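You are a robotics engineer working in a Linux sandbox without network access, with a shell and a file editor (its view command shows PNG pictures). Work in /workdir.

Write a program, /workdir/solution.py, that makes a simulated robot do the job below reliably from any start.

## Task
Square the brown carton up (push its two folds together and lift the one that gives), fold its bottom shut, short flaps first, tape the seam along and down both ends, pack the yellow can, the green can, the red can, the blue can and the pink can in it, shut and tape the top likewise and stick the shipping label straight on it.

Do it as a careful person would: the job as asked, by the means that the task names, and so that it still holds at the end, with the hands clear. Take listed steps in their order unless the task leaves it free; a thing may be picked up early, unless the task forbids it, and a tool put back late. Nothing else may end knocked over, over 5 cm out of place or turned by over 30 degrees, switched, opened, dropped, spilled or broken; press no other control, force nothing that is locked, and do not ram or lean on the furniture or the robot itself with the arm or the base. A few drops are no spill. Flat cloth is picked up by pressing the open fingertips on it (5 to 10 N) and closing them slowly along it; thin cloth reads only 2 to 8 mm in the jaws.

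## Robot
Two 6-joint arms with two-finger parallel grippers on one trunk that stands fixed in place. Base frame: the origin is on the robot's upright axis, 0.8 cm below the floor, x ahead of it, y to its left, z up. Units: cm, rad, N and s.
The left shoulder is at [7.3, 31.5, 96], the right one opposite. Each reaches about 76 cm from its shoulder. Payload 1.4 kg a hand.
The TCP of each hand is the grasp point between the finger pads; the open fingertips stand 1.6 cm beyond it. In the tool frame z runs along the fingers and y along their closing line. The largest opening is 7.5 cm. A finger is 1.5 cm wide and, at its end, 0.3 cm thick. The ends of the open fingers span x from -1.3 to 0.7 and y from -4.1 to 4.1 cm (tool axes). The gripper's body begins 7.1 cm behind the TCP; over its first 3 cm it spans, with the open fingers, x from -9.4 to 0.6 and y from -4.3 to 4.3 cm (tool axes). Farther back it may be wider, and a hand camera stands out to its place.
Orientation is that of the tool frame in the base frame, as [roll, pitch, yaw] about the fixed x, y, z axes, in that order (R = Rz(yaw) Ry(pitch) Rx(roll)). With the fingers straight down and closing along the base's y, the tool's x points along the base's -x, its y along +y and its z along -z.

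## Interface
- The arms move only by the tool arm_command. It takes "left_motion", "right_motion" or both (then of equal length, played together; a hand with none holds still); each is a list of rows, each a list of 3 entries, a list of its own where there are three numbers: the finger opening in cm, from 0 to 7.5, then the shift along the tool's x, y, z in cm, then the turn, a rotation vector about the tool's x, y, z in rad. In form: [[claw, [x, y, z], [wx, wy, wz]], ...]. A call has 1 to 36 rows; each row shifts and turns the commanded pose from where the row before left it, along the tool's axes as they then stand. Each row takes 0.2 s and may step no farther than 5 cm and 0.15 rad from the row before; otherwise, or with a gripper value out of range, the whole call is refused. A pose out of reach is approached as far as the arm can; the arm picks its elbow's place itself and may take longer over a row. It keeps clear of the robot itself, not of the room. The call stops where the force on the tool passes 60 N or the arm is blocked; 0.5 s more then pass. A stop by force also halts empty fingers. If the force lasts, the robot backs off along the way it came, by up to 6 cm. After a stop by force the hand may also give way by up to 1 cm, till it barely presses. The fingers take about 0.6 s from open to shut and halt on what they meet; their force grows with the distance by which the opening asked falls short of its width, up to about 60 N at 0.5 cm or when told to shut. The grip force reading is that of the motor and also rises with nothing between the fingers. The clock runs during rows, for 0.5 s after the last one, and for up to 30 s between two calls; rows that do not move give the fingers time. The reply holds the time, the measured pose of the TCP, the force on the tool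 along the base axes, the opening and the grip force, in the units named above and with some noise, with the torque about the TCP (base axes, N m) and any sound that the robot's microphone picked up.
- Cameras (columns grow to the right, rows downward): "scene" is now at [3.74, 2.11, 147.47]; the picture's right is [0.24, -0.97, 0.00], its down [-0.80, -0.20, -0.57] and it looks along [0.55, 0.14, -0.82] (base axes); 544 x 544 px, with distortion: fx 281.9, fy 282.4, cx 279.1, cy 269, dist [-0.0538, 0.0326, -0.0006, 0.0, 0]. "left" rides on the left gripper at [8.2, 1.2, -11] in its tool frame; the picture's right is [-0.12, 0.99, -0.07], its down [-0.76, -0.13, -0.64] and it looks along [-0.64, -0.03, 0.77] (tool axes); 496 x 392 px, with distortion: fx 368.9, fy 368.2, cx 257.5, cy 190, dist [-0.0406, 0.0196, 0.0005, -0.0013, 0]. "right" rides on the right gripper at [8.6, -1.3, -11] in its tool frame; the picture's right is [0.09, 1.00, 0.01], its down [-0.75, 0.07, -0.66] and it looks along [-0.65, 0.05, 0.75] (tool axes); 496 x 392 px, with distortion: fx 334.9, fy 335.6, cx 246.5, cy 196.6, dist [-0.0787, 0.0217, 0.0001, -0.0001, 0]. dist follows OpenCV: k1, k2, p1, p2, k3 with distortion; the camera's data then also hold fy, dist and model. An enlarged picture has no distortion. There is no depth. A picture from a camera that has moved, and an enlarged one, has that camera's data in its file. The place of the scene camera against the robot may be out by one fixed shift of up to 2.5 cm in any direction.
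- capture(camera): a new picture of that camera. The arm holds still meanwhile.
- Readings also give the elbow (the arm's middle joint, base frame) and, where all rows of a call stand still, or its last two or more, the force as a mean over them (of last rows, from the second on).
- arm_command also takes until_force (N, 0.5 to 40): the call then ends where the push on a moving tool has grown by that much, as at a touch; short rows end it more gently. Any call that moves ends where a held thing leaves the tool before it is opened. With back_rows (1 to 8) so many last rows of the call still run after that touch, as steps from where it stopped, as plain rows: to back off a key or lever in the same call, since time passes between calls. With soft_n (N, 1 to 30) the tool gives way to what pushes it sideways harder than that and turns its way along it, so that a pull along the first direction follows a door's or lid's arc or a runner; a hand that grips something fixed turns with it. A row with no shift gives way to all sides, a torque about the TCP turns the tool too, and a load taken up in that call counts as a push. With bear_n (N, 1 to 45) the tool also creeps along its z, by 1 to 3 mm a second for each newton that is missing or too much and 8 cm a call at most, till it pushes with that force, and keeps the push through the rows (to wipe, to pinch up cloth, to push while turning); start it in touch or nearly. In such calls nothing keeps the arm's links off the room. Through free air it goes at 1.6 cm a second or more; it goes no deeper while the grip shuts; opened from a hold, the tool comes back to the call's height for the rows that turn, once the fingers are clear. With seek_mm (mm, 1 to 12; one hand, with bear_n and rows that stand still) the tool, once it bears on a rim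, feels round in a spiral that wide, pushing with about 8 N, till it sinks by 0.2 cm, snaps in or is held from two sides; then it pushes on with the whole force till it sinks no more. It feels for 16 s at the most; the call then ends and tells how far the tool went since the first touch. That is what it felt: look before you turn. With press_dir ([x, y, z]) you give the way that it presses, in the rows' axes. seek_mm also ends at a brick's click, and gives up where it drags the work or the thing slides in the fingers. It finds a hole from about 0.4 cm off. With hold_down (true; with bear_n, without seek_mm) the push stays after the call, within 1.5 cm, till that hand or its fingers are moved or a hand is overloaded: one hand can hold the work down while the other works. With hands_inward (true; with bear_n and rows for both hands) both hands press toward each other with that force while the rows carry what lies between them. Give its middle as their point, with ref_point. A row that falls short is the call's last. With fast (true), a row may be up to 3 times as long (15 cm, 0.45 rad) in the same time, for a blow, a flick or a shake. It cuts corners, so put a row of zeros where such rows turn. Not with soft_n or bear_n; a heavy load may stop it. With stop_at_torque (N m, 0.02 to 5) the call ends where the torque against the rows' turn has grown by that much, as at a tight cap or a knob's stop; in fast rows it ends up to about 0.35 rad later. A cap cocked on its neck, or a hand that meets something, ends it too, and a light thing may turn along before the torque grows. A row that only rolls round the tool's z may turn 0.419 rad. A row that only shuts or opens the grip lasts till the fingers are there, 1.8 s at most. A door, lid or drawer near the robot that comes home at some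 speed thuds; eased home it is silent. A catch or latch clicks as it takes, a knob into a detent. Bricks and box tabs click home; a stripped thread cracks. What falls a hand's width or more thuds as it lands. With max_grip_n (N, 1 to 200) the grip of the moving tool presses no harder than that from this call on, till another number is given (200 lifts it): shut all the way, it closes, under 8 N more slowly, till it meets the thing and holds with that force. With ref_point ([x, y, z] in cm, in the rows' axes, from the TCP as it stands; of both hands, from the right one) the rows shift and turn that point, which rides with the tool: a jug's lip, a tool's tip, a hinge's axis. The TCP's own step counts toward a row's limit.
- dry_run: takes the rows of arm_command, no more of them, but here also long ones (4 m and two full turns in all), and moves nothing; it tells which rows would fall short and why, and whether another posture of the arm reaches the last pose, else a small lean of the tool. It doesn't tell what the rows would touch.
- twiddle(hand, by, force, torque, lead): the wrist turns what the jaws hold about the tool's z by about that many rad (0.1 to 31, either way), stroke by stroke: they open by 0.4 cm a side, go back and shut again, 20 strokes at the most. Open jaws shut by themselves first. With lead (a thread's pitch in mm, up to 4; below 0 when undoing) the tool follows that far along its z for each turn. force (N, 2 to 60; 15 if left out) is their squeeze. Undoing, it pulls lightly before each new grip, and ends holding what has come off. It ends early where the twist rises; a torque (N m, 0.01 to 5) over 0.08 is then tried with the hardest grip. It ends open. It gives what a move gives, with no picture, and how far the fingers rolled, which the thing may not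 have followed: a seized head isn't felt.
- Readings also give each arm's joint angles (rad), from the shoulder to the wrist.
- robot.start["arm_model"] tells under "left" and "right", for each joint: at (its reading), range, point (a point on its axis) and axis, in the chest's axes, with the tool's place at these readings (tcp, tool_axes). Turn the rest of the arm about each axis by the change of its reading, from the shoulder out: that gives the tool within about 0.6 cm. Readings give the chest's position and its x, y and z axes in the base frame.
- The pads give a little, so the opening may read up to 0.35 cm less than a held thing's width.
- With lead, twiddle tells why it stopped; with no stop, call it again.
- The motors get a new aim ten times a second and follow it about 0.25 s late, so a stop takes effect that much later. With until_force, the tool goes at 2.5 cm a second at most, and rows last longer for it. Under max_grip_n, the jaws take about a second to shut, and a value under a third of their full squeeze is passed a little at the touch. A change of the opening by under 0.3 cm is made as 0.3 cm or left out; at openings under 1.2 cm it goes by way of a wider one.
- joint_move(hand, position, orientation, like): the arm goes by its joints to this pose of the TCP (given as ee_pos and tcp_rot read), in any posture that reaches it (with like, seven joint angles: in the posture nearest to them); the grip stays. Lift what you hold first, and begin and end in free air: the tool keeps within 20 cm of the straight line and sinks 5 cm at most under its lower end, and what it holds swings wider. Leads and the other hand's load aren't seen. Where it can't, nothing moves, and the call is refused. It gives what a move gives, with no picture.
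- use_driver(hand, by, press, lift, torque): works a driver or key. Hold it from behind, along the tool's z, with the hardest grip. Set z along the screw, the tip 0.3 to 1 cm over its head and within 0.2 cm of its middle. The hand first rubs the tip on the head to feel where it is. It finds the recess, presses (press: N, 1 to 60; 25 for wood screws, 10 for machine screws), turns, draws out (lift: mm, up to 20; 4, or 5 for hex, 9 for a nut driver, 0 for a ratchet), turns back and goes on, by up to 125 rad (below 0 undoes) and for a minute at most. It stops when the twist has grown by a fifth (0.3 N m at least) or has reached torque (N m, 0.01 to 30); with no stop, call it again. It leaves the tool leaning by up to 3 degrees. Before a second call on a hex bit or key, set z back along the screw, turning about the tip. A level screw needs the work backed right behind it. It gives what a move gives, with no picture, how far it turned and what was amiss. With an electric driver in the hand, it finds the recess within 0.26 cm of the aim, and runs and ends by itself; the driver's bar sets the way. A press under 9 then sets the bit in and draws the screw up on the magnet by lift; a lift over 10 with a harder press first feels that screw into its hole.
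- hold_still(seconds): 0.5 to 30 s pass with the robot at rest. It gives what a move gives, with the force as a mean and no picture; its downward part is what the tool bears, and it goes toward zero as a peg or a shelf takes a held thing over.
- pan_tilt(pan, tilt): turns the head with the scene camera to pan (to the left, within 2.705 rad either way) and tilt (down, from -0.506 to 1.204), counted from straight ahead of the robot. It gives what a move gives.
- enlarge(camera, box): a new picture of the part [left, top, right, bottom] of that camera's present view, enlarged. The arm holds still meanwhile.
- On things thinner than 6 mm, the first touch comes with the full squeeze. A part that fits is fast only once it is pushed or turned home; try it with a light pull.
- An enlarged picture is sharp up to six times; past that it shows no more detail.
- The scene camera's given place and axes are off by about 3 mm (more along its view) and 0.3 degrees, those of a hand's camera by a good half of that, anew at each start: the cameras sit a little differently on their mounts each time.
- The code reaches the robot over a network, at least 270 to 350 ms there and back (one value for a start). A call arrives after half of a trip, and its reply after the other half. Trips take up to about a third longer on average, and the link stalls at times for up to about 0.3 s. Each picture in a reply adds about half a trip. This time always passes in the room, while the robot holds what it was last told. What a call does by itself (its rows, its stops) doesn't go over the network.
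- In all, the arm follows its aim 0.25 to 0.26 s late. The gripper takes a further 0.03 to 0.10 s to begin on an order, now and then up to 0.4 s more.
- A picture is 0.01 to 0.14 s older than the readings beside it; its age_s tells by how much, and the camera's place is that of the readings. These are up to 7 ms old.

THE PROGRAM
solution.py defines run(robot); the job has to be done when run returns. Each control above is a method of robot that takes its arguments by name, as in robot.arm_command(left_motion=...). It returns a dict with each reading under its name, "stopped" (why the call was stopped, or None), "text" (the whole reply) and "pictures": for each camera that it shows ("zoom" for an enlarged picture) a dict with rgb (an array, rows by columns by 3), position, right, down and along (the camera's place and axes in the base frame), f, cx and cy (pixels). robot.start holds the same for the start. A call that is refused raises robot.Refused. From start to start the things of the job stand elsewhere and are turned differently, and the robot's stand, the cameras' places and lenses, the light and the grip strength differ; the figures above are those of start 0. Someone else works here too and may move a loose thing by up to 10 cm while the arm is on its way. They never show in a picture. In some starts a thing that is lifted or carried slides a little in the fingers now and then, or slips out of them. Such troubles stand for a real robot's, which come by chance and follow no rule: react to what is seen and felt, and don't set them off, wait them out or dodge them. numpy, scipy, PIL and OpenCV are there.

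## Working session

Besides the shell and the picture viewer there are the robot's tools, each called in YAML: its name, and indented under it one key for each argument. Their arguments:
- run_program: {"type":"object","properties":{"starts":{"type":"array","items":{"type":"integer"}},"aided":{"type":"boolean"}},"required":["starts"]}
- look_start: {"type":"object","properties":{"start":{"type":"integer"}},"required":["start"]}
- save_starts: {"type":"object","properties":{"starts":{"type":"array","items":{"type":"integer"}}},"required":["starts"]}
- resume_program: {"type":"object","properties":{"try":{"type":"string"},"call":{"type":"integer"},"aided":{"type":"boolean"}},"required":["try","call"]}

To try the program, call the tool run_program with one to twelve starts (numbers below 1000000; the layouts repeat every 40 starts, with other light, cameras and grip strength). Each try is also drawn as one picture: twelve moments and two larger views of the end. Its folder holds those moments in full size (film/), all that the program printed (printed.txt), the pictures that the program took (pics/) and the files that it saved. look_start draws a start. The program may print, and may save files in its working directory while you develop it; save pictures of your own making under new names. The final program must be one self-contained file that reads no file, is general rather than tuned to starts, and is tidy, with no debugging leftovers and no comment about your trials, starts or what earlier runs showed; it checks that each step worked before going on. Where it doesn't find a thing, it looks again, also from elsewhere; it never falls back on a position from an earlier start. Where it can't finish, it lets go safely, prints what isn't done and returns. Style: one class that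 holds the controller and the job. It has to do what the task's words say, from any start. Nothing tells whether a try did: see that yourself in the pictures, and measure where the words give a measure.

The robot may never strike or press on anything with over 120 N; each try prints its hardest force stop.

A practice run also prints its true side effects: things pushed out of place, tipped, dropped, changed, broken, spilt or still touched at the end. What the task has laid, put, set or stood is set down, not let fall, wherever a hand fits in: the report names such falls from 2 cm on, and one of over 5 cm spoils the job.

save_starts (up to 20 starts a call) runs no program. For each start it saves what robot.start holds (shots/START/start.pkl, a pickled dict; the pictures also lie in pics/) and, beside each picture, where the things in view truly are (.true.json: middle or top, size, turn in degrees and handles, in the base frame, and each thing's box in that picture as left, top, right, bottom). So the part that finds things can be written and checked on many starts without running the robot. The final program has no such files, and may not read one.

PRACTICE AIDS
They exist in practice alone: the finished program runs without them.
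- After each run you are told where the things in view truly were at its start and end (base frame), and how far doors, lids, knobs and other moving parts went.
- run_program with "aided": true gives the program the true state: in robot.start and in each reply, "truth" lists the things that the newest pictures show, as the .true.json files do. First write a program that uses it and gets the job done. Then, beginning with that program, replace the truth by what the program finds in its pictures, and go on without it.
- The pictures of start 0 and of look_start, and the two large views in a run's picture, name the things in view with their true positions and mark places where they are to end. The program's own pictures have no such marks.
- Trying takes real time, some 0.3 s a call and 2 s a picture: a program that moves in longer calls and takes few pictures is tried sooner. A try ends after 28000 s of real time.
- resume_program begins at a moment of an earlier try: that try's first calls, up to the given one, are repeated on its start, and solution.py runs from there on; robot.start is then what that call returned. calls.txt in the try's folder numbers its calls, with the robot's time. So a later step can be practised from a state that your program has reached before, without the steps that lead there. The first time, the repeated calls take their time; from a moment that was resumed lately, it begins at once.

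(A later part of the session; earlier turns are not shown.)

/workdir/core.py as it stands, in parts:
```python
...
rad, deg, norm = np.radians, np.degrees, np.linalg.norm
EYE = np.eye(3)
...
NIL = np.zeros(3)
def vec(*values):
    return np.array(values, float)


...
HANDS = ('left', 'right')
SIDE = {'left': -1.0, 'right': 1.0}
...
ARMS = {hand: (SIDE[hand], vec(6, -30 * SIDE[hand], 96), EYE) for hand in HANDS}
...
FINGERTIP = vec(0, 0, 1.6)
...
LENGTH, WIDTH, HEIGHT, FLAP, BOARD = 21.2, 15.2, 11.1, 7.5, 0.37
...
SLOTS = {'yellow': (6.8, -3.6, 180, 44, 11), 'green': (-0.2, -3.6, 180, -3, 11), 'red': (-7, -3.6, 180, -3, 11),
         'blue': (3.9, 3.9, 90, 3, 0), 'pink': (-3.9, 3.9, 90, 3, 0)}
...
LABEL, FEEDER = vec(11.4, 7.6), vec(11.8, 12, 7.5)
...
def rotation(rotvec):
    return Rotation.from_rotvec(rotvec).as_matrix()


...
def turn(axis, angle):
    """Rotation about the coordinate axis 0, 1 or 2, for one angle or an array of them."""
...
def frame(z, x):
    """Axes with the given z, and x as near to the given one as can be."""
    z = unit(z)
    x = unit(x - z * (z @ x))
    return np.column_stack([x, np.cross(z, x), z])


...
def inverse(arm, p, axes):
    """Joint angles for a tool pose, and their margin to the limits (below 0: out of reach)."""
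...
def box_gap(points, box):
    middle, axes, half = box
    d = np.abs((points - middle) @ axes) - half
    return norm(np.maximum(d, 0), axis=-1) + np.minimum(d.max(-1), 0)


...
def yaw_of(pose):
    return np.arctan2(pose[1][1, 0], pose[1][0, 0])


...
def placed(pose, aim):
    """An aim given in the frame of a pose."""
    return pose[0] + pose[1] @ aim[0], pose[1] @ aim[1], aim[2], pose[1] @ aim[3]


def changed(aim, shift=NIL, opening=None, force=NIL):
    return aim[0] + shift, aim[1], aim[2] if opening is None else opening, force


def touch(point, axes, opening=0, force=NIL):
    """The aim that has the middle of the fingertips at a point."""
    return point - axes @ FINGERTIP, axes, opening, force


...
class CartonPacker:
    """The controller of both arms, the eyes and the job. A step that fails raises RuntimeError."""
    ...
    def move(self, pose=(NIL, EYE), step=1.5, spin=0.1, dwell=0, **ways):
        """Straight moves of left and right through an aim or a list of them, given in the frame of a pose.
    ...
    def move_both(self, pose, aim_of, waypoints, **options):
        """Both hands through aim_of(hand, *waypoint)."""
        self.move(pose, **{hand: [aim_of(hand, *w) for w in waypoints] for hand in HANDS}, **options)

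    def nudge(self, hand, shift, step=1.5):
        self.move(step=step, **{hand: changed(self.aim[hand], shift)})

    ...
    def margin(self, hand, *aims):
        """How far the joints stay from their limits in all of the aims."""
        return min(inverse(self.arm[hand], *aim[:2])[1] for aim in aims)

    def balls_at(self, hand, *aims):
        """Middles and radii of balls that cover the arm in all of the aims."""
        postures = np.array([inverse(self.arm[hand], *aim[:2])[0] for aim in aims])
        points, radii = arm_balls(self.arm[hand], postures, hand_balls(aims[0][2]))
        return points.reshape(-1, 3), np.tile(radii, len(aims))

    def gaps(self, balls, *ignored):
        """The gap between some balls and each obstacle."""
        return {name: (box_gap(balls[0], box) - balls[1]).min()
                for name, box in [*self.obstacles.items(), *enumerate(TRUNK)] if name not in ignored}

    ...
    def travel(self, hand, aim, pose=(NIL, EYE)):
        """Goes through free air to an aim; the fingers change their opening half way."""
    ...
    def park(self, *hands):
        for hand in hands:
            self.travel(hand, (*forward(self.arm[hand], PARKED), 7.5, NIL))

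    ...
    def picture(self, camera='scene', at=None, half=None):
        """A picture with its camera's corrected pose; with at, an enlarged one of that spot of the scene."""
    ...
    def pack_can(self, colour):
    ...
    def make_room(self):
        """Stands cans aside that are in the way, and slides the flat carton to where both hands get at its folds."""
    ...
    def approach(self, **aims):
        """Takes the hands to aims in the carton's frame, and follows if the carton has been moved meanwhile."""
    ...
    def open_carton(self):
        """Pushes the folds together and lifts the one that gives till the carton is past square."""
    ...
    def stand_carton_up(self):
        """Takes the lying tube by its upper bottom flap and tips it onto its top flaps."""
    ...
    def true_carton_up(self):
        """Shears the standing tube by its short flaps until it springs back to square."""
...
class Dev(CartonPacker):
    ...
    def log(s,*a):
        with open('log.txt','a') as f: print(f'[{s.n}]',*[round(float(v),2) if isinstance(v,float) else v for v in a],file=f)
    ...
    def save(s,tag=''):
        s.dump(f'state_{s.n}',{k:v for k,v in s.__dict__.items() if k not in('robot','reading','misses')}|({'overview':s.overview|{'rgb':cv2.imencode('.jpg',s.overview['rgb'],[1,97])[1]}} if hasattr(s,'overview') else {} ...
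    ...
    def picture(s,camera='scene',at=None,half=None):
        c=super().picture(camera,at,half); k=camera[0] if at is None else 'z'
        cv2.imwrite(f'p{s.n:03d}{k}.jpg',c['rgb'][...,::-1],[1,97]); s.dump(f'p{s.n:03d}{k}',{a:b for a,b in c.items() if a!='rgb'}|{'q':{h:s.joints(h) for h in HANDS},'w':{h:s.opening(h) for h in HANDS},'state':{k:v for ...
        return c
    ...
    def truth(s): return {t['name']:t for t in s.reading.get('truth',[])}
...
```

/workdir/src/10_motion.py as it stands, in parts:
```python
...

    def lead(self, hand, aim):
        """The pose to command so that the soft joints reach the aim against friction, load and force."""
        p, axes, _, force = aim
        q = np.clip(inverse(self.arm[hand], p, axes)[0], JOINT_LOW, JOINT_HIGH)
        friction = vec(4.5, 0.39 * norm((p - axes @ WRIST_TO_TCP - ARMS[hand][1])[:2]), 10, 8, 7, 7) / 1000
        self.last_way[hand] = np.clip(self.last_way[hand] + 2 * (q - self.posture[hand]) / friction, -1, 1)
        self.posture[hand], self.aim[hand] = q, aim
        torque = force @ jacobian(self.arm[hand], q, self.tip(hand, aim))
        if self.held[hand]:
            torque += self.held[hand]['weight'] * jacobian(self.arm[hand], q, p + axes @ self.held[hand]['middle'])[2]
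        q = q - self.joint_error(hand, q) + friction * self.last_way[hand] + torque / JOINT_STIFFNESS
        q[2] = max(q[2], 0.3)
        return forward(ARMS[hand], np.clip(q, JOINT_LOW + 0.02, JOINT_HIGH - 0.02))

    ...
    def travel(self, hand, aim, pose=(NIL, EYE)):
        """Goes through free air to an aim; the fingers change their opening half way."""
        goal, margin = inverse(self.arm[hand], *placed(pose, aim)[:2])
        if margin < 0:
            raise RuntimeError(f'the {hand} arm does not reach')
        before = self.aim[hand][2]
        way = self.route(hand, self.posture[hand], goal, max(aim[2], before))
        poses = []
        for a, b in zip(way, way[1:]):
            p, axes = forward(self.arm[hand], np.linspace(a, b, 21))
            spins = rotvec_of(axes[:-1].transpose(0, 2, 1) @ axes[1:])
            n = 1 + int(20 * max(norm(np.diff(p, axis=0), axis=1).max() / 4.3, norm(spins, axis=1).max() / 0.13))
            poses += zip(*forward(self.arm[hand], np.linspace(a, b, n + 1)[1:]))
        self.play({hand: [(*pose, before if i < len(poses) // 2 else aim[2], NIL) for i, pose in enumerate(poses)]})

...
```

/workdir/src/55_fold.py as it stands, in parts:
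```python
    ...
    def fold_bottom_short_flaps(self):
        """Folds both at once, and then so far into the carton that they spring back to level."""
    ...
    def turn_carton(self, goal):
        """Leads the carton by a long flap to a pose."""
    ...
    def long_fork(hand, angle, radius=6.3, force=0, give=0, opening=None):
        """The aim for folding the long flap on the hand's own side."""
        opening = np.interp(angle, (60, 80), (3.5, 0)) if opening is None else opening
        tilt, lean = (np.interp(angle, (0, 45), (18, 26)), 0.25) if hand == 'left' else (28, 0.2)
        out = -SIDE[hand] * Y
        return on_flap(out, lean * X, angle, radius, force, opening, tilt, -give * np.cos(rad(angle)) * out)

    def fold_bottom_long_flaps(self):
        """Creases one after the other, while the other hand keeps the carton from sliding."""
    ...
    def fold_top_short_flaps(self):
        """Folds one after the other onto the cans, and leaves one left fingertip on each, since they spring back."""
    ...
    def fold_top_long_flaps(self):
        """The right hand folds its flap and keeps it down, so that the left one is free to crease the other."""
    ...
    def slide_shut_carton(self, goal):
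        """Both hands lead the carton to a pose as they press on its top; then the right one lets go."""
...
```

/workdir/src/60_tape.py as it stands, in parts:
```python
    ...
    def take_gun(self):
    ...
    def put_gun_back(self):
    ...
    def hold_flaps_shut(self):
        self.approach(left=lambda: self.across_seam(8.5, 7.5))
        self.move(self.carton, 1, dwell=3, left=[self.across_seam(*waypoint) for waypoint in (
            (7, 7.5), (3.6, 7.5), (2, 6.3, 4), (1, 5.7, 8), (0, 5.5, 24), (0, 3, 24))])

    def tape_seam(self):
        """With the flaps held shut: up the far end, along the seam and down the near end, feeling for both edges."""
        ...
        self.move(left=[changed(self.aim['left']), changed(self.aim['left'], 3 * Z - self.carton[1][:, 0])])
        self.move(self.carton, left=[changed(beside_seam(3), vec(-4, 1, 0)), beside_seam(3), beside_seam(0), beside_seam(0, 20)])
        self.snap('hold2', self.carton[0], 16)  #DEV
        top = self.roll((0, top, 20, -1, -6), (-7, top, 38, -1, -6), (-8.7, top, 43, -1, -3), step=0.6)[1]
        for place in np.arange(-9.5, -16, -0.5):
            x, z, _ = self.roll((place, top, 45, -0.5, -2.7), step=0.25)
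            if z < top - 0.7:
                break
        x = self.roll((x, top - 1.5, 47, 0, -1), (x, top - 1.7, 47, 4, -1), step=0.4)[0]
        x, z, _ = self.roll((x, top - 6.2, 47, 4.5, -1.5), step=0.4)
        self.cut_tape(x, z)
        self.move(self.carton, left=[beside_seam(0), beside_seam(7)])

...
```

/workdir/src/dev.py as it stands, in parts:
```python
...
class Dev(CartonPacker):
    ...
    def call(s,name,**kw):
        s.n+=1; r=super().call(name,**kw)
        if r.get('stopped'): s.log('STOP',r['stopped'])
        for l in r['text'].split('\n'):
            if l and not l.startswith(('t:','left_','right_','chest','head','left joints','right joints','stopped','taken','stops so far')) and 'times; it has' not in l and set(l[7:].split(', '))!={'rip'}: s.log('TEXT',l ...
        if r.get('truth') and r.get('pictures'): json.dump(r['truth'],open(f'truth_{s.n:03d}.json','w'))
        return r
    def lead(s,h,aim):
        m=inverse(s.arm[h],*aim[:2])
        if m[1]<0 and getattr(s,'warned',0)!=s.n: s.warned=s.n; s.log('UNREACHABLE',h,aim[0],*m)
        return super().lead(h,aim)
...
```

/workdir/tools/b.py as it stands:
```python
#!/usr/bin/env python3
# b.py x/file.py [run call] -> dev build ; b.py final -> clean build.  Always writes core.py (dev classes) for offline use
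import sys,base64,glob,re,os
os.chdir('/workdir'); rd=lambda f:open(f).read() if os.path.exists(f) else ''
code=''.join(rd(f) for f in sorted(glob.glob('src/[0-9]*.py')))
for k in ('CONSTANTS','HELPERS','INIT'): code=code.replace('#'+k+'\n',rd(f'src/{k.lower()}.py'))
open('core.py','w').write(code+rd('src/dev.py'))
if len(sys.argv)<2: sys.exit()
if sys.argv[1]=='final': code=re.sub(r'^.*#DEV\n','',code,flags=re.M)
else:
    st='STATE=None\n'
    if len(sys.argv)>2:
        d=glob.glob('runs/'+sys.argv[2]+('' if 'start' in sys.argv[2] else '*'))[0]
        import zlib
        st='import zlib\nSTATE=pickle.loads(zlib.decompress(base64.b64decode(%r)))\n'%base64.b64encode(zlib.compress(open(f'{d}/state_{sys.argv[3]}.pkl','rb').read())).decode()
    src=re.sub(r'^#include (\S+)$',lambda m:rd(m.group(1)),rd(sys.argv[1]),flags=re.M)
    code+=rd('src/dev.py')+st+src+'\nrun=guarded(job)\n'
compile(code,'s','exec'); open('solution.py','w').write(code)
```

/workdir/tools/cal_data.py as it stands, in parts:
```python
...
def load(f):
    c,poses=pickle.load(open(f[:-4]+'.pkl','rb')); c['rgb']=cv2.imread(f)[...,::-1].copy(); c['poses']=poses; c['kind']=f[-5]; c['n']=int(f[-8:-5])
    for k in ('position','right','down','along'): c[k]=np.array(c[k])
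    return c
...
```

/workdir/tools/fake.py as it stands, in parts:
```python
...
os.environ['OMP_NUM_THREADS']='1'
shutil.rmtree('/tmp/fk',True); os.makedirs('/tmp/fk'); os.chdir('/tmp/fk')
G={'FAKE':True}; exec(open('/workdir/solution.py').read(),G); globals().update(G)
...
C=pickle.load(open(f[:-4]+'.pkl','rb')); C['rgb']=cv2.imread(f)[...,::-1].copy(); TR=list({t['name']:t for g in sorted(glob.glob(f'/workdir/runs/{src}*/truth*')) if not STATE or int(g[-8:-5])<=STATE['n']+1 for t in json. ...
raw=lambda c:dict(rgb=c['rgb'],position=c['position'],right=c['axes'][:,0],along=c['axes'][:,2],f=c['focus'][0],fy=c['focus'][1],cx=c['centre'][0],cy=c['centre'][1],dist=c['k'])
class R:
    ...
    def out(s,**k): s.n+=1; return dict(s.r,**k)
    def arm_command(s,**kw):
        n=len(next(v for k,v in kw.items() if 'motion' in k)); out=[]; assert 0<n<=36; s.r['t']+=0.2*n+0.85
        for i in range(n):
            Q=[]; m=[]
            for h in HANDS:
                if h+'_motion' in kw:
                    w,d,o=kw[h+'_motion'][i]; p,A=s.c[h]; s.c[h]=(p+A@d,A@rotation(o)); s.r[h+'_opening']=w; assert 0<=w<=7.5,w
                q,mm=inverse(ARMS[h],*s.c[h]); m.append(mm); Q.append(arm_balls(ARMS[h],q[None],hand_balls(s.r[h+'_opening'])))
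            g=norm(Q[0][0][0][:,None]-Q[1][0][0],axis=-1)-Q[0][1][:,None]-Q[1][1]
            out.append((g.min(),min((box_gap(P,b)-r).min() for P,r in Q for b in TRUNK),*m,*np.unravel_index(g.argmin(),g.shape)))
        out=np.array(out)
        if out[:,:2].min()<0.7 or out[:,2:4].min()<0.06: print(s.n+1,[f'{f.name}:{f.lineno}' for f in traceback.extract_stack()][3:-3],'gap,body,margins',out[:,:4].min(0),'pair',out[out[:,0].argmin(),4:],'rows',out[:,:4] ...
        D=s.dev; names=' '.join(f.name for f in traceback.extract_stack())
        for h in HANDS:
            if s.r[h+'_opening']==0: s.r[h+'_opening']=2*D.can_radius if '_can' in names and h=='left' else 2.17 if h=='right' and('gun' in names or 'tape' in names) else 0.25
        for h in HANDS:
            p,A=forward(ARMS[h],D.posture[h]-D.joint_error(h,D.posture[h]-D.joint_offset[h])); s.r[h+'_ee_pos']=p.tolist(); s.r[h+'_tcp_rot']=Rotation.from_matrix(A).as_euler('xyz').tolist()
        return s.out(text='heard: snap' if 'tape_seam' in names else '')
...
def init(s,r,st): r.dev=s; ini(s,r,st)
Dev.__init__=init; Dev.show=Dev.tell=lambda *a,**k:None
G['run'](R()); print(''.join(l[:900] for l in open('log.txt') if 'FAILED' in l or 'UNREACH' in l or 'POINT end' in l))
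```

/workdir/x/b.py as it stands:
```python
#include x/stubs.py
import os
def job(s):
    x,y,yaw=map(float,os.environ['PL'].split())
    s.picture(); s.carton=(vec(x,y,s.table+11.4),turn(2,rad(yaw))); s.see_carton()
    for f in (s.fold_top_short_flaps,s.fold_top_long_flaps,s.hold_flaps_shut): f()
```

View /tmp/m.jpg

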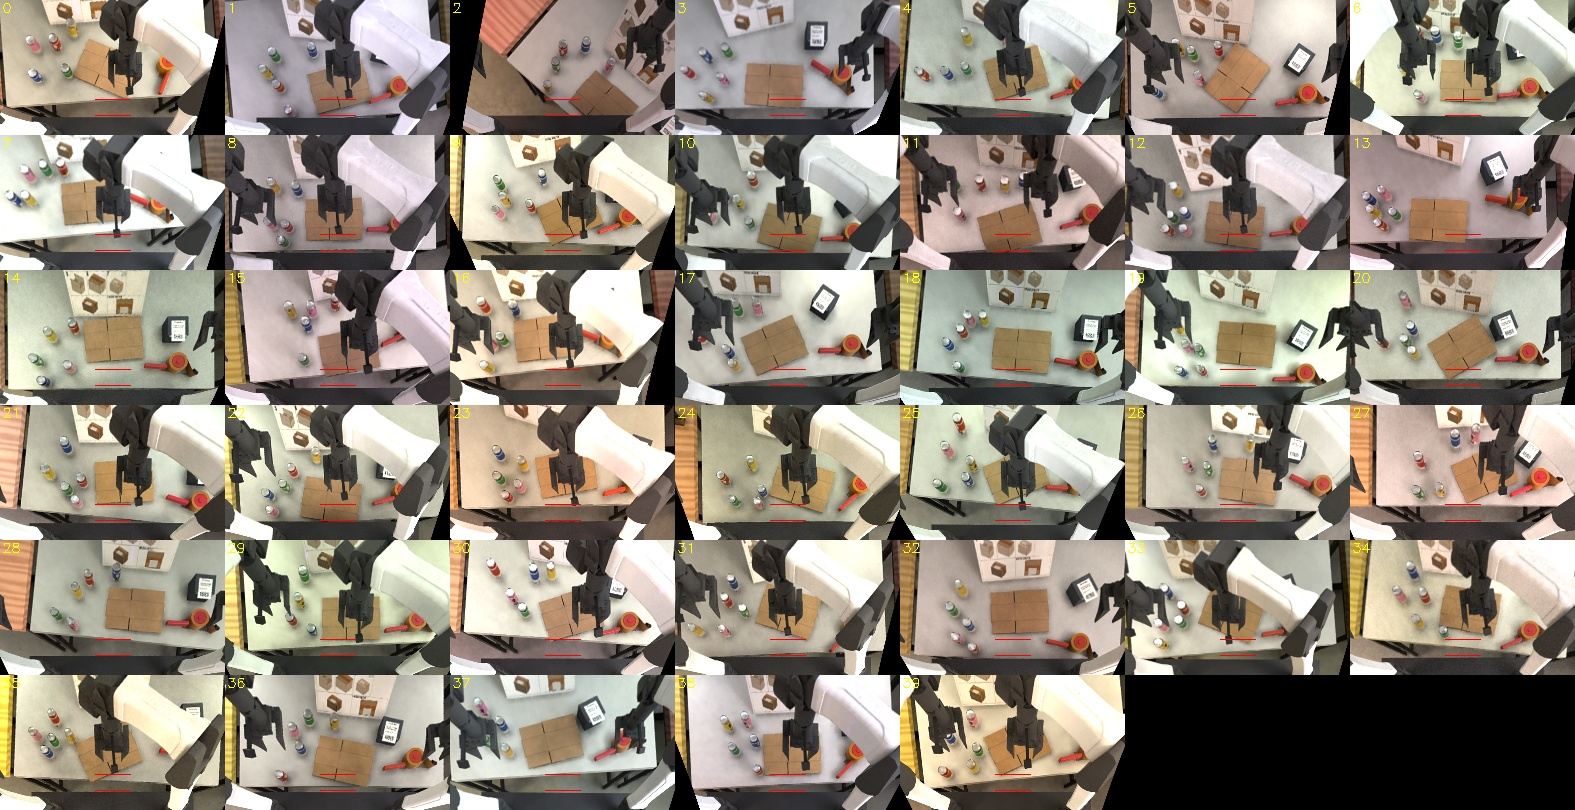

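```bash
cd /workdir && cat > src/70_label.py <<'E'

    # ------------------------------------------------------------------ the label

    @staticmethod
    def at_label(camera, pitch, opening):
        """The aim (label frame) with one finger over and one under the label's free end."""
        return touch(vec(1.4 - LABEL[0] / 2, 0, -0.15), turn(1, rad(pitch)) @ frame(X, camera * Y), opening)

    def label_grasp(self):
        """The side of the right hand's camera and the pitch of its fingers that suit the feeder's place."""
        def worth(grasp):
            aims = [placed(self.label, changed(self.at_label(*grasp, 2.5), way)) for way in (NIL, -4 * X, 10 * Z)]
            gap = min(self.gaps(self.balls_at('right', *aims), 'feeder').values())
            return min(self.margin('right', *aims), 0.25) + min(gap, 0.7) / 5 - grasp[0] / 30 - grasp[1] / 200

        return max(product((-1, 1), (30, 38)), key=worth)

    def take_label(self, camera, pitch):
        aim = self.at_label(camera, pitch, 2.5)
        for _ in range(4):
            before = self.label
            self.travel('right', changed(aim, vec(-4, 0, 0.6)), self.label)
            self.see_label()
            if norm(self.label[0] - before[0]) < 1.5:
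                self.move(self.label, 0.7, right=aim)
                self.move(self.label, 0.3, right=changed(aim, 0.8 * Z, 0), dwell=2)
                self.move(self.label, 1, right=changed(aim, vec(-1, 0, 14), 0))
                if not self.see_label():
                    balls = (vec(-2, 0, -2), vec(1, -2, -5), vec(1, 2, -5)) - aim[0]
                    self.held['right'] = {'tip': FINGERTIP, 'weight': 0, 'middle': NIL,
                                          'balls': np.c_[balls @ aim[1], [4] * 3]}
                    return
        raise RuntimeError('the label could not be taken')

    def stick_label(self):
        """Lays it on a long flap from its far end on, pins it with the left hand, lets go and presses it all over."""
        def lay(droop, opening=0):
            return touch(5 * X - turn(1, rad(droop)) @ X * 9.5, self.at_label(camera, 22, 0)[1], opening)

        def dab(x, y, height=0, force=0):
            return touch(vec(x, y, height + 0.3), frame(-0.25 * Y - Z, Y), 3, -force * Z)

        camera, pitch = self.label_grasp()
        if camera > 0:
            self.turn_shut_carton((self.bench + vec(1, 4, HEIGHT + BOARD), turn(2, rad(20))))
        self.take_label(camera, pitch)
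        self.approach(right=lambda: changed(lay(36), vec(0, -3, 5)))
        place = (self.carton[0] - 3 * self.carton[1][:, 1], self.carton[1])
        self.move(place, 0.7, right=[lay(droop) for droop in (36, 28, 20, 14, 8)])
        self.held['right'] = None
        self.travel('left', dab(3, 0, 6), place)
        self.move(place, 1, left=[dab(3, 0), dab(3, 0, 0, 9)], dwell=1)
        self.move(place, 0.5, right=[changed(lay(8, 1.5), way) for way in (0.7 * Z, vec(-5, 0, 1.5))])
        self.nudge('right', 5 * Z)
        self.park('right')
        self.move(place, left=[dab(3, 0), dab(3, 0, 1.2)])
        for y, x in product((0, -2.5, 2.5), (3.2, 1.6, 0, -1.6, -3.2)):
            self.move(place, left=[dab(x, y, 1.2), dab(x, y), dab(x, y, 0, 12), dab(x, y, 0, 12), dab(x, y), dab(x, y, 1.2)])
        self.nudge('left', 6 * Z)
        self.park('left')
        self.check_label(place)
E
cat > src/90_run.py <<'E'

    # ------------------------------------------------------------------ the job

    def on_bench(self, x, y, yaw):
        """A pose of the standing carton, near the place of work."""
        return vec(self.bench[0] + x, self.bench[1] + y, self.carton[0][2]), turn(2, rad(yaw))

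    def square_up(self):
        self.make_room()
        self.open_carton()
        self.save('opened')  #DEV
        self.stand_carton_up()
        self.save('stood')  #DEV
        self.true_carton_up()

    def shut_bottom(self):
        self.fold_bottom_short_flaps()
        self.save('shorts')  #DEV
        self.turn_carton(self.on_bench(-2, -1, -18))
        self.fold_bottom_long_flaps()

    def tape_bottom(self):
        self.take_gun()
        self.hold_flaps_shut()
        self.tape_seam()
        self.put_gun_back()

    def pack_cans(self):
        self.turn_carton(self.on_bench(-3, 9, -18))
        self.park('right')
        for colour in SLOTS:
            self.save(colour)  #DEV
            self.pack_can(colour)

    def shut_top(self):
        self.turn_carton(self.on_bench(-2, 5, 0))
        self.save('turned')  #DEV
        self.fold_top_short_flaps()
        self.fold_top_long_flaps()
        self.hold_flaps_shut()

    def tape_top(self):
        self.slide_shut_carton(self.on_bench(0, 0, -16))
        self.take_gun()
        self.tape_seam()
        self.put_gun_back()

    def steps(self):
        return {'measuring the arms': self.calibrate, 'finding the things': self.survey,
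                'squaring the carton up': self.square_up, 'folding its bottom shut': self.shut_bottom,
                'taping the bottom': self.tape_bottom, 'turning the carton over': self.turn_carton_over,
                'packing the cans': self.pack_cans, 'folding the top shut': self.shut_top,
                'taping the top': self.tape_top, 'sticking the label on': self.stick_label}
E
cat >> src/55_fold.py <<'E'

    def turn_shut_carton(self, goal):
        def press(hand, height, force=0):
            return touch(vec(0, -5.5 * SIDE[hand], height + 0.2), self.long_fork(hand, 90)[1], 0, -force * Z)

        self.approach(**{hand: lambda hand=hand: press(hand, 5) for hand in HANDS})
        self.move_both(self.carton, press, [(0,), (0, 12)])
        self.slide_shut_carton(goal)
        self.move(goal, left=[press('left', 0), press('left', 7)])
        self.park('left')
        self.see_carton()
E
python3 - <<'E'
f='/workdir/src/60_tape.py'; t=open(f).read()
t=t.replace("x = self.roll((x, top - 1.5, 47, 0, -1), (x, top - 1.7, 47, 4, -1), step=0.4)[0]","x = self.roll((x, top - 1.5, 50, 0, -1), (x, top - 1.7, 54, 4, -1), step=0.4)[0]").replace("self.roll((x, top - 6.2, 47, 4.5, -1.5)","self.roll((x, top - 6.2, 54, 4.5, -1.5)")
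open(f,'w').write(t)
E
cat >> x/stubs.py <<'E'
def _label(s):
    s.picture(at=s.label[0],half=16); t=s.truth().get('label feeder'); l=s.truth().get('shipping label')
    if 'FAKE' in globals(): return s.aim['right'][2]>0
    if t: A=turn(2,rad(t['yaw']+90)); p=vec(*t['centre'])-A@vec(2.55,0,-3.75); s.label=p,A; s.obstacles['feeder']=(p+A@vec(2.55,0,-3.75),A,vec(5.9,6,3.75))
    return bool(l and norm(l['centre']-s.label[0])<2)
def _check(s,place):
    s.see_carton(); t=s.truth().get('shipping label'); s.log('label',t and ((vec(*t['centre'])-s.carton[0])@s.carton[1],t['yaw']+90-deg(yaw_of(s.carton)),t['foot_top_z']))
Dev.see_label,Dev.check_label=_label,_check
E
cat > x/full.py <<'E'
#include x/stubs.py
def job(s):
    for k,f in s.steps().items():
        if 'FAKE' in globals() and f==s.calibrate: s.park(*HANDS); s.overview=s.picture(); continue
        f(); s.save(k)
E
python3 - <<'E'
f='/workdir/tools/fake.py'; t=open(f).read()
t=t.replace("raw=lambda c:","""LAY=int(sys.argv[2]) if len(sys.argv)>2 else None; WORST={}
if LAY is not None:
    T={'shipping label':{'name':'shipping label','centre':[64,-30,0],'yaw':-90},'red tape gun':{'name':'red tape gun','centre':[34,-42,0],'yaw':-90}}
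    for g in [g for d in glob.glob('/workdir/runs/*start*') if int(d.split('start')[1])%40==LAY and int(d.split('/')[-1][:3])>83 and os.path.exists(d+'/sights.pkl') for g in sorted(glob.glob(d+'/truth*'))[:1]]: T|={t['name']:t for t in json.load(open(g))}
    T|={t['name']:t for g in glob.glob(f'/workdir/shots/{LAY}/pics/*.true.json') for t in json.load(open(g))['things']}
    can=[t for n,t in T.items() if n.endswith(' can')][0]; z=can['foot_top_z'][0]; T['shipping label']['centre'][2]=z+7.5; T['red tape gun']['centre'][2]=z+2.9
    for i,c in enumerate(SLOTS): T.setdefault(c+' can',dict(can,name=c+' can',centre=[26+8*i,58,z+4]))
    TR=list(T.values())
raw=lambda c:""")
t=t.replace("        if out[:,:2].min()<0.7 or","""        D=s.dev; st=[f for f in traceback.extract_stack() if f.name not in('move','play','call','arm_command','move_both','nudge','grip','travel','roll','approach','park')][-1]
        if LAY is not None:
            for k,v,lim in (('hands',out[:,0].min(),0.3),('body',out[:,1].min(),0.3),('mL',out[:,2].min(),0.03),('mR',out[:,3].min(),0.03),*[(n,min((box_gap(P,b)-r).min() for P,r in AQ),0.3) for n,b in D.obstacles.items() if n not in('table','carton') and not(n[:3]=='gun' and 'gun' in st.name) and not(n in SLOTS and '_can' in st.name) and not(n=='feeder' and 'label' in st.name)]):
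                if v<lim: WORST[st.name+':'+k]=min(WORST.get(st.name+':'+k,9),round(float(v),2))
        elif out[:,:2].min()<0.7 or""")
t=t.replace("out=[]; assert","out=[]; AQ=[]; assert").replace("            g=norm(Q[0]","            AQ+=Q; g=norm(Q[0]")
t=t.replace("G['run'](R()); print(","""ro=Dev.roll
def roll(s,*w,**k):
    x,z,t=ro(s,*w,**k); return (10.6 if x>10.7 and z<0 else 8.5 if x>10 and z>0.5 else x),(0.9 if z>0 and x>-11.7 else -0.5 if z>0 else z),t
Dev.roll=roll
G['run'](R())
if LAY is not None: print(LAY,WORST,[l.strip()[-110:] for l in open('log.txt') if 'FAILED' in l],[l.split('POINT')[1].strip() for l in open('log.txt') if 'POINT' in l][-2]); sys.exit()
print(""")
t=t.replace("shutil.rmtree('/tmp/fk',True); os.makedirs('/tmp/fk'); os.chdir('/tmp/fk')","W='/tmp/fk'+''.join(sys.argv[2:3]); shutil.rmtree(W,True); os.makedirs(W); os.chdir(W)")
t=t.replace("Dev.show=Dev.tell=lambda *a,**k:None","Dev.show=Dev.tell=Dev.dump=lambda *a,**k:None; Dev.picture=CartonPacker.picture")
open(f,'w').write(t)
E
python3 tools/b.py x/full.py && time (for k in 18 3; do python3 tools/fake.py 078 $k & done; wait)
```

```text
18 {'open_carton:red': 0.18, 'open_carton:feeder': -1.49} ['[34] FAILED RuntimeError: the right arm does not reach'] stood t 71.65
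3 {} ['[42] FAILED RuntimeError: the right arm does not reach'] stood t 83.55
real	0m1.787s
user	0m2.709s
sys	0m0.157s
```

```bash
cd /workdir && cat > /tmp/t.py <<'E'
import sys; sys.path.insert(0,"/workdir/tools"); from o import *
def pinch(hand, shear, height, opening):
    half = turn(2, rad(shear - 90) / 2)
    return half.T @ X * SIDE[hand] * LENGTH / 2 + (6 + height) * Z, half @ frame(0.3 * Y - Z, -Y), opening, NIL
for z in (73,74.8):
 for bx in (39,41,43):
  for sh in (55,):
    for yaw in (-72.5,-90,-107.5):
        c=(vec(bx,0,z+18.6),turn(2,rad(yaw)))
        print(z,bx,yaw,[ (round(inverse(ARMS[h],*placed(c,placed((NIL,turn(2,rad(sh-90)/2)),pinch(h,sh,5,5)))[:2])[1],2), placed(c,placed((NIL,turn(2,rad(sh-90)/2)),pinch(h,sh,5,5)))[0].round().tolist()) for h in HANDS])
E
python3 /tmp/t.py; grep -h "carton \[" runs/070_start18/log.txt | head
```

```text
73 39 -72.5 [(np.float64(0.27), [36.0, 10.0, 103.0]), (np.float64(0.07), [42.0, -10.0, 103.0])]
73 39 -90 [(np.float64(0.25), [39.0, 11.0, 103.0]), (np.float64(0.04), [39.0, -11.0, 103.0])]
73 39 -107.5 [(np.float64(0.16), [42.0, 10.0, 103.0]), (np.float64(-0.04), [36.0, -10.0, 103.0])]
73 41 -72.5 [(np.float64(0.25), [38.0, 10.0, 103.0]), (np.float64(0.0), [44.0, -10.0, 103.0])]
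73 41 -90 [(np.float64(0.22), [41.0, 11.0, 103.0]), (np.float64(0.0), [41.0, -11.0, 103.0])]
73 41 -107.5 [(np.float64(0.09), [44.0, 10.0, 103.0]), (np.float64(-0.06), [38.0, -10.0, 103.0])]
73 43 -72.5 [(np.float64(0.23), [40.0, 10.0, 103.0]), (np.float64(-0.12), [46.0, -10.0, 103.0])]
73 43 -90 [(np.float64(0.17), [43.0, 11.0, 103.0]), (np.float64(-0.05), [43.0, -11.0, 103.0])]
73 43 -107.5 [(np.float64(-0.01), [46.0, 10.0, 103.0]), (np.float64(-0.1), [40.0, -10.0, 103.0])]
74.8 39 -72.5 [(np.float64(0.19), [36.0, 10.0, 104.0]), (np.float64(-0.04), [42.0, -10.0, 104.0])]
74.8 39 -90 [(np.float64(0.17), [39.0, 11.0, 104.0]), (np.float64(-0.05), [39.0, -11.0, 104.0])]
74.8 39 -107.5 [(np.float64(0.06), [42.0, 10.0, 104.0]), (np.float64(-0.13), [36.0, -10.0, 104.0])]
74.8 41 -72.5 [(np.float64(0.17), [38.0, 10.0, 104.0]), (np.float64(-0.14), [44.0, -10.0, 104.0])]
74.8 41 -90 [(np.float64(0.13), [41.0, 11.0, 104.0]), (np.float64(-0.1), [41.0, -11.0, 104.0])]
74.8 41 -107.5 [(np.float64(-0.03), [44.0, 10.0, 104.0]), (np.float64(-0.15), [38.0, -10.0, 104.0])]
74.8 43 -72.5 [(np.float64(0.14), [40.0, 10.0, 104.0]), (np.float64(-0.26), [46.0, -10.0, 104.0])]
74.8 43 -90 [(np.float64(0.07), [43.0, 11.0, 104.0]), (np.float64(-0.17), [43.0, -11.0, 104.0])]
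74.8 43 -107.5 [(np.float64(-0.21), [46.0, 10.0, 104.0]), (np.float64(-0.2), [40.0, -10.0, 104.0])]
[96]    carton [40.49  3.3  73.4 ] -83 2.0 [0. 0. 0. 0.]
[101]    carton [40.7   2.62 73.4 ] -84 17.2 [0. 0. 0. 0.]
[106]    carton [40.9   2.22 73.4 ] -84 51.1 [0. 0. 0. 0.]
[109]    carton [40.9   2.22 73.4 ] -84 51.1 [0. 0. 0. 0.]
[116]    carton [36.79 -0.19 92.  ] -89 54.9 [ 0.  -0.8  0.1  1.8]
[119]    carton [36.79 -0.19 92.  ] -89 54.9 [ 0.  -0.8  0.1  1.8]
[127]    carton [38.8  -0.73 92.  ] -88 87.5 [0.3 0.7 0.1 1.5]
[130]    carton [38.8  -0.73 92.  ] -88 87.5 [0.3 0.7 0.1 1.5]
[134]    carton [39.09 -1.46 92.  ] -90 87.3 [52.4 50.9 -1.2  0.8]
[137]    carton [39.38 -2.14 92.  ] -92 87.4 [82.6 90.2 -1.2 -0.3]
```

```bash
cd /workdir && python3 - <<'E'
f='/workdir/src/10_motion.py'; t=open(f).read()
t=t.replace('''    def lead(self, hand, aim):''','''    def within_reach(self, hand, aim):
        """The aim, leant a little about its working point if the arm would hardly reach it otherwise."""
        def leant(spin):
            return tip + rotation(spin) @ (aim[0] - tip), rotation(spin) @ aim[1], *aim[2:]

        tip, lean = self.tip(hand, aim), NIL
        for _ in range(6):
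            margin = self.margin(hand, leant(lean))
            if margin > 0.09:
                break
            slope = vec(*[self.margin(hand, leant(lean + 0.01 * axis)) - margin for axis in EYE]) / 0.01
            lean = lean + slope * (0.1 - margin) / (slope @ slope + 1e-6)
            lean = lean / max(norm(lean) / 0.3, 1)
        self.leant = max(getattr(self, 'leant', 0), deg(norm(lean)))  #DEV
        return leant(lean)

    def lead(self, hand, aim):''')
t=t.replace("        p, axes, _, force = aim\n        q = np.clip","        p, axes, _, force = self.within_reach(hand, aim)\n        q = np.clip")
t=t.replace("inverse(self.arm[hand], *placed(pose, aim)[:2])\n        if margin < 0","inverse(self.arm[hand], *self.within_reach(hand, placed(pose, aim))[:2])\n        if margin < 0")
open(f,'w').write(t)
f='/workdir/src/50_square.py'; t=open(f).read()
t=t.replace("half @ frame(0.3 * Y - Z, -Y)","half @ frame(0.5 * Y - Z, -Y)")
open(f,'w').write(t)
f='/workdir/src/dev.py'; t=open(f).read()
t=t.replace("m=inverse(s.arm[h],*aim[:2])","m=inverse(s.arm[h],*s.within_reach(h,aim)[:2])")
t=t.replace("        if r.get('stopped'): s.log","        if getattr(s,'leant',0)>8: s.log('LEANT',s.leant)\n        s.leant=0\n        if r.get('stopped'): s.log")
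open(f,'w').write(t)
f='/workdir/tools/fake.py'; t=open(f).read()
t=t.replace("(('hands',out","(('lean',-round(D.leant),-7),('hands',out")
open(f,'w').write(t)
E
cat > tools/fakeall.sh <<'E'
#!/bin/bash
cd /workdir; echo "$@" | tr ' ' '\n' | xargs -P2 -I{} python3 tools/fake.py 078 {} | tr -d "'" | sed 's/sticking the label on//; s/RuntimeError://; s/FAILED//'
E
chmod +x tools/fakeall.sh; python3 tools/b.py x/full.py && time tools/fakeall.sh 18 3 5 13 14 16 17 19 20 28 30 32 34 36 37
```

```text
3 {fold_bottom_long_flaps:hands: -0.42, take_gun:mR: 0.02, tape_seam:hands: -0.3, tape_seam:body: -0.84, cut_tape:body: 0.12, fold_top_short_flaps:yellow: -1.64, fold_top_short_flaps:green: -1.12, fold_top_short_flaps:red: -1.33, fold_top_short_flaps:blue: -2.49, fold_top_short_flaps:pink: -0.93, fold_top_long_flaps:green: -0.88, fold_top_long_flaps:red: -1.33, fold_top_long_flaps:blue: -2.59, fold_top_long_flaps:pink: -0.93, fold_top_long_flaps:yellow: -1.09, hold_flaps_shut:red: -2.02, slide_shut_carton:red: -2.37, take_gun:red: -1.3, tape_seam:red: -1.3, tape_seam:green: -1.65, tape_seam:yellow: 0.24, tape_seam:blue: -1.1, tape_seam:pink: -2.71, cut_tape:red: -0.83, cut_tape:blue: -0.56, cut_tape:pink: -2.79, cut_tape:green: -0.27, turn_shut_carton:yellow: -1.04, turn_shut_carton:green: -0.39, turn_shut_carton:blue: -1.52, slide_shut_carton:yellow: -0.45, slide_shut_carton:green: -0.82, slide_shut_carton:blue: -1.52, slide_shut_carton:pink: -2.72, turn_shut_carton:pink: -2.72, stick_label:yellow: -2.37, stick_label:green: -0.56} []  t 780.25
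18 {open_carton:red: 0.18, open_carton:feeder: -1.49, fold_bottom_long_flaps:hands: -0.42, tape_seam:hands: -0.3, tape_seam:body: -0.84, cut_tape:body: 0.12, fold_top_short_flaps:yellow: -1.55, fold_top_short_flaps:green: -1.1, fold_top_short_flaps:red: -0.51, fold_top_short_flaps:blue: -2.82, fold_top_short_flaps:pink: -1.06, fold_top_long_flaps:green: -1.98, fold_top_long_flaps:red: -0.51, fold_top_long_flaps:blue: -2.85, fold_top_long_flaps:pink: -1.06, fold_top_long_flaps:yellow: -1.19, hold_flaps_shut:red: -2.06, slide_shut_carton:red: -2.18, take_gun:red: -1.64, tape_seam:red: -1.64, tape_seam:green: -1.81, tape_seam:blue: -0.83, tape_seam:pink: -2.91, cut_tape:red: -0.9, cut_tape:blue: -0.4, cut_tape:pink: -2.98, cut_tape:green: -0.15, stick_label:hands: -1.1, stick_label:lean: -14.0} []  t 729.05
5 {open_carton:yellow: 0.19, open_carton:feeder: -0.36, fold_bottom_long_flaps:hands: -0.42, tape_seam:hands: -0.3, tape_seam:body: -0.84, cut_tape:body: 0.12, fold_top_short_flaps:yellow: -1.66, fold_top_short_flaps:green: -1.13, fold_top_short_flaps:red: -1.74, fold_top_short_flaps:blue: -2.04, fold_top_short_flaps:pink: -0.99, fold_top_long_flaps:green: -0.71, fold_top_long_flaps:red: -1.74, fold_top_long_flaps:blue: -2.24, fold_top_long_flaps:pink: -0.99, fold_top_long_flaps:yellow: -0.96, hold_flaps_shut:red: -2.08, slide_shut_carton:red: -2.45, take_gun:red: -1.35, tape_seam:red: -1.35, tape_seam:green: -1.59, tape_seam:yellow: 0.28, tape_seam:blue: -1.0, tape_seam:pink: -2.73, cut_tape:red: -0.78, cut_tape:blue: -0.45, cut_tape:pink: -2.79, cut_tape:green: -0.22, stick_label:hands: -1.09, stick_label:lean: -14.0} []  t 773.25
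13 {fold_bottom_long_flaps:hands: -0.42, tape_seam:hands: -0.3, tape_seam:body: -0.84, cut_tape:body: 0.12, fold_top_short_flaps:yellow: -1.52, fold_top_short_flaps:green: -1.09, fold_top_short_flaps:red: -0.2, fold_top_short_flaps:blue: -3.03, fold_top_short_flaps:pink: -0.98, fold_top_long_flaps:green: -2.06, fold_top_long_flaps:red: -0.2, fold_top_long_flaps:blue: -3.03, fold_top_long_flaps:pink: -0.98, fold_top_long_flaps:yellow: -1.15, hold_flaps_shut:red: -1.98, slide_shut_carton:red: -2.18, take_gun:red: -1.53, tape_seam:red: -1.53, tape_seam:green: -1.78, tape_seam:blue: -0.79, tape_seam:pink: -2.82, cut_tape:red: -0.84, cut_tape:blue: -0.39, cut_tape:pink: -2.9, cut_tape:green: -0.09, stick_label:hands: -1.12, stick_label:lean: -15.0} []  t 756.15
14 {open_carton:yellow: -0.25, open_carton:feeder: 0.14, open_carton:lean: -17.0, fold_bottom_long_flaps:hands: -0.43, tape_seam:hands: -0.3, tape_seam:body: -0.84, cut_tape:body: 0.12, fold_top_short_flaps:yellow: -1.64, fold_top_short_flaps:green: -1.22, fold_top_short_flaps:red: -0.97, fold_top_short_flaps:blue: -2.78, fold_top_short_flaps:pink: -1.16, fold_top_long_flaps:green: -1.84, fold_top_long_flaps:red: -0.97, fold_top_long_flaps:blue: -2.78, fold_top_long_flaps:pink: -1.16, fold_top_long_flaps:yellow: -1.41, hold_flaps_shut:red: -2.35, slide_shut_carton:red: -2.43, slide_shut_carton:hands: 0.27, slide_shut_carton:green: 0.19, take_gun:red: -1.57, tape_seam:red: -1.57, tape_seam:green: -1.94, tape_seam:yellow: 0.07, tape_seam:blue: -1.25, tape_seam:pink: -2.96, cut_tape:green: -0.5, cut_tape:red: -1.11, cut_tape:blue: -0.83, cut_tape:pink: -3.04, stick_label:hands: -1.15, stick_label:lean: -16.0} []  t 781.45
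16 {open_carton:gun handle: -0.27, open_carton:gun roll: 0.08, stand_carton_up:body: 0.24, fold_bottom_long_flaps:hands: -0.43, take_gun:lean: -17.0, take_gun:mR: 0.03, tape_seam:hands: -0.3, tape_seam:body: -0.84, cut_tape:body: 0.12, put_gun_back:lean: -17.0, fold_top_short_flaps:yellow: -1.59, fold_top_short_flaps:green: -1.16, fold_top_short_flaps:red: -0.55, fold_top_short_flaps:blue: -3.06, fold_top_short_flaps:pink: -1.15, fold_top_long_flaps:green: -2.15, fold_top_long_flaps:red: -0.55, fold_top_long_flaps:blue: -3.06, fold_top_long_flaps:pink: -1.15, fold_top_long_flaps:yellow: -1.39, hold_flaps_shut:red: -2.15, slide_shut_carton:red: -2.44, slide_shut_carton:hands: 0.27, slide_shut_carton:green: 0.29, take_gun:red: -1.6, tape_seam:red: -1.6, tape_seam:green: -1.98, tape_seam:yellow: 0.2, tape_seam:blue: -1.09, tape_seam:pink: -2.96, cut_tape:green: -0.4, cut_tape:red: -1.08, cut_tape:blue: -0.72, cut_tape:pink: -3.04, stick_label:hands: -1.15, stick_label:lean: -16.0} []  t 818.75
17 {fold_bottom_long_flaps:hands: -0.42, tape_seam:hands: -0.3, tape_seam:body: -0.84, cut_tape:body: 0.12, turn_carton_over:gun handle: 0.23, fold_top_short_flaps:yellow: -1.75, fold_top_short_flaps:green: -1.21, fold_top_short_flaps:red: -2.3, fold_top_short_flaps:blue: -2.18, fold_top_short_flaps:pink: -1.27, fold_top_long_flaps:green: -0.9, fold_top_long_flaps:red: -2.3, fold_top_long_flaps:blue: -2.25, fold_top_long_flaps:pink: -1.27, fold_top_long_flaps:yellow: -1.19, hold_flaps_shut:red: -2.34, slide_shut_carton:green: 0.03, slide_shut_carton:red: -2.72, take_gun:red: -1.5, tape_seam:red: -1.5, tape_seam:green: -1.88, tape_seam:yellow: 0.0, tape_seam:blue: -1.35, tape_seam:pink: -2.94, cut_tape:green: -0.54, cut_tape:red: -1.09, cut_tape:blue: -0.75, cut_tape:pink: -3.03, stick_label:hands: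 -1.1, stick_label:lean: -15.0} []  t 776.9
19 {make_room:red: -0.49, fold_bottom_long_flaps:hands: -0.43, tape_seam:hands: -0.3, tape_seam:body: -0.84, cut_tape:body: 0.12, fold_top_short_flaps:yellow: -1.6, fold_top_short_flaps:green: -1.09, fold_top_short_flaps:red: -0.92, fold_top_short_flaps:blue: -2.53, fold_top_short_flaps:pink: -0.89, fold_top_long_flaps:green: -1.3, fold_top_long_flaps:red: -0.92, fold_top_long_flaps:blue: -2.53, fold_top_long_flaps:pink: -0.89, fold_top_long_flaps:yellow: -1.1, hold_flaps_shut:red: -2.01, slide_shut_carton:red: -2.18, take_gun:red: -1.31, tape_seam:red: -1.31, tape_seam:green: -1.67, tape_seam:blue: -1.03, tape_seam:pink: -2.7, cut_tape:red: -0.8, cut_tape:blue: -0.52, cut_tape:pink: -2.78, cut_tape:green: -0.21, stick_label:hands: -1.13, stick_label:lean: -15.0} []  t 765.4
20 {make_room:yellow: -0.57, open_carton:yellow: -2.16, open_carton:gun handle: -0.29, open_carton:red: 0.11, open_carton:feeder: -0.05, open_carton:blue: -1.37, stand_carton_up:body: -2.68, fold_bottom_long_flaps:hands: -0.42, tape_seam:hands: -0.3, tape_seam:body: -0.84, cut_tape:body: 0.12, turn_carton_over:yellow: -0.89, fold_top_short_flaps:yellow: -1.5, fold_top_short_flaps:green: -1.09, fold_top_short_flaps:red: -0.07, fold_top_short_flaps:blue: -3.1, fold_top_short_flaps:pink: -1.05, fold_top_long_flaps:green: -2.06, fold_top_long_flaps:red: -0.07, fold_top_long_flaps:blue: -3.1, fold_top_long_flaps:pink: -1.05, fold_top_long_flaps:yellow: -1.17, hold_flaps_shut:red: -1.86, slide_shut_carton:red: -2.19, take_gun:red: -1.68, tape_seam:red: -1.68, tape_seam:green: -1.65, tape_seam:blue: -0.68, tape_seam:pink: -2.91, cut_tape:red: -0.86, cut_tape:pink: -2.98, cut_tape:green: -0.04, cut_tape:blue: -0.29, stick_label:hands: -1.1, stick_label:lean: -14.0}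 []  t 795.0
28 {open_carton:green: -0.35, fold_bottom_long_flaps:hands: -0.42, tape_seam:hands: 0.04, tape_seam:body: -0.84, cut_tape:body: 0.12, turn_carton_over:yellow: -0.0} [[206]   there is no free spot for the blue can] blue t 414.4
30 {open_carton:feeder: -0.44, fold_bottom_long_flaps:hands: -0.42, tape_seam:hands: -0.3, tape_seam:body: -0.84, cut_tape:body: 0.12, fold_top_short_flaps:yellow: -1.72, fold_top_short_flaps:green: -1.17, fold_top_short_flaps:red: -2.17, fold_top_short_flaps:blue: -2.14, fold_top_short_flaps:pink: -1.09, fold_top_long_flaps:green: -0.74, fold_top_long_flaps:red: -2.17, fold_top_long_flaps:blue: -2.14, fold_top_long_flaps:pink: -1.09, fold_top_long_flaps:yellow: -1.01, hold_flaps_shut:red: -2.31, slide_shut_carton:green: 0.18, slide_shut_carton:red: -2.56, take_gun:red: -1.38, tape_seam:red: -1.38, tape_seam:green: -1.73, tape_seam:yellow: 0.16, tape_seam:blue: -1.18, tape_seam:pink: -2.81, cut_tape:green: -0.38, cut_tape:red: -0.94, cut_tape:blue: -0.7, cut_tape:pink: -2.88, stick_label:hands: -1.1, stick_label:lean: -14.0} []  t 787.75
32 {open_carton:gun roll: -0.05, open_carton:feeder: -1.65, fold_bottom_long_flaps:hands: -0.42, tape_seam:hands: -0.3, tape_seam:body: -0.84, cut_tape:body: 0.12, fold_top_short_flaps:yellow: -1.71, fold_top_short_flaps:green: -1.17, fold_top_short_flaps:red: -1.87, fold_top_short_flaps:blue: -2.26, fold_top_short_flaps:pink: -1.15, fold_top_long_flaps:green: -0.94, fold_top_long_flaps:red: -1.87, fold_top_long_flaps:blue: -2.48, fold_top_long_flaps:pink: -1.15, fold_top_long_flaps:yellow: -1.19, hold_flaps_shut:red: -2.16, slide_shut_carton:green: -0.99, slide_shut_carton:red: -2.58, take_gun:red: -1.44, tape_seam:red: -1.44, tape_seam:green: -1.79, tape_seam:yellow: 0.05, tape_seam:blue: -1.29, tape_seam:pink: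 -2.87, cut_tape:green: -0.47, cut_tape:red: -1.02, cut_tape:blue: -0.72, cut_tape:pink: -2.96, turn_shut_carton:yellow: -1.24, turn_shut_carton:green: -0.57, turn_shut_carton:blue: -1.68, slide_shut_carton:yellow: -0.66, slide_shut_carton:blue: -1.68, slide_shut_carton:pink: -2.88, turn_shut_carton:pink: -2.88, stick_label:yellow: -2.62, stick_label:green: -0.74} []  t 757.1
34 {open_carton:gun roll: 0.09, open_carton:feeder: 0.29, fold_bottom_long_flaps:hands: -0.42, tape_seam:hands: -0.3, tape_seam:body: -0.84, cut_tape:body: 0.12, fold_top_short_flaps:yellow: -1.75, fold_top_short_flaps:green: -1.2, fold_top_short_flaps:red: -2.2, fold_top_short_flaps:blue: -2.2, fold_top_short_flaps:pink: -1.19, fold_top_long_flaps:green: -0.86, fold_top_long_flaps:red: -2.2, fold_top_long_flaps:blue: -2.24, fold_top_long_flaps:pink: -1.19, fold_top_long_flaps:yellow: -1.17, hold_flaps_shut:red: -2.35, slide_shut_carton:green: -1.01, slide_shut_carton:red: -2.71, take_gun:red: -1.38, tape_seam:red: -1.38, tape_seam:green: -1.85, tape_seam:yellow: 0.04, tape_seam:blue: -1.37, tape_seam:pink: -2.86, cut_tape:green: -0.52, cut_tape:red: -1.05, cut_tape:blue: -0.78, cut_tape:pink: -2.94, turn_shut_carton:yellow: -1.38, turn_shut_carton:green: -0.56, turn_shut_carton:blue: -1.67, slide_shut_carton:yellow: -0.71, slide_shut_carton:blue: -1.67, slide_shut_carton:pink: -2.87, turn_shut_carton:pink: -2.87, stick_label:yellow: -2.79, stick_label:green: -0.75} []  t 817.8
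36 {open_carton:gun handle: -0.27, open_carton:feeder: -0.1, fold_bottom_long_flaps:hands: -0.42, tape_seam:hands: -0.3, tape_seam:body: -0.84, cut_tape:body: 0.12, fold_top_short_flaps:yellow: -1.49, fold_top_short_flaps:green: -1.09, fold_top_short_flaps:red: 0.04, fold_top_short_flaps:blue: -3.2, fold_top_short_flaps:pink: -1.15, fold_top_long_flaps:green: -2.34, fold_top_long_flaps:red: 0.04, fold_top_long_flaps:blue: -3.2, fold_top_long_flaps:pink: -1.15, fold_top_long_flaps:hands: 0.29, fold_top_long_flaps:yellow: -1.26, hold_flaps_shut:red: -1.77, slide_shut_carton:red: -2.13, take_gun:red: -1.82, tape_seam:red: -1.82, tape_seam:green: -1.69, tape_seam:blue: -0.63, tape_seam:pink: -3.01, cut_tape:red: -0.94, cut_tape:pink: -3.01, cut_tape:green: -0.06, cut_tape:blue: -0.28, stick_label:hands: -1.09, stick_label:lean: -14.0} []  t 767.65
37 {open_carton:green: -0.67, fold_bottom_long_flaps:hands: -0.43, tape_seam:hands: -0.3, tape_seam:body: -0.84, cut_tape:body: 0.12, fold_top_short_flaps:yellow: -1.56, fold_top_short_flaps:green: -1.1, fold_top_short_flaps:red: -0.55, fold_top_short_flaps:blue: -2.69, fold_top_short_flaps:pink: -0.93, fold_top_long_flaps:green: -1.77, fold_top_long_flaps:red: -0.55, fold_top_long_flaps:blue: -2.69, fold_top_long_flaps:pink: -0.93, fold_top_long_flaps:yellow: -1.13, hold_flaps_shut:red: -2.07, slide_shut_carton:red: -2.15, take_gun:red: -1.4, tape_seam:red: -1.4, tape_seam:green: -1.75, tape_seam:blue: -0.94, tape_seam:pink: -2.75, cut_tape:red: -0.82, cut_tape:blue: -0.49, cut_tape:pink: -2.83, cut_tape:green: -0.17, stick_label:hands: -1.13, stick_label:lean: -15.0} []  t 771.35
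real	1m42.303s
user	3m15.761s
sys	0m1.022s
```

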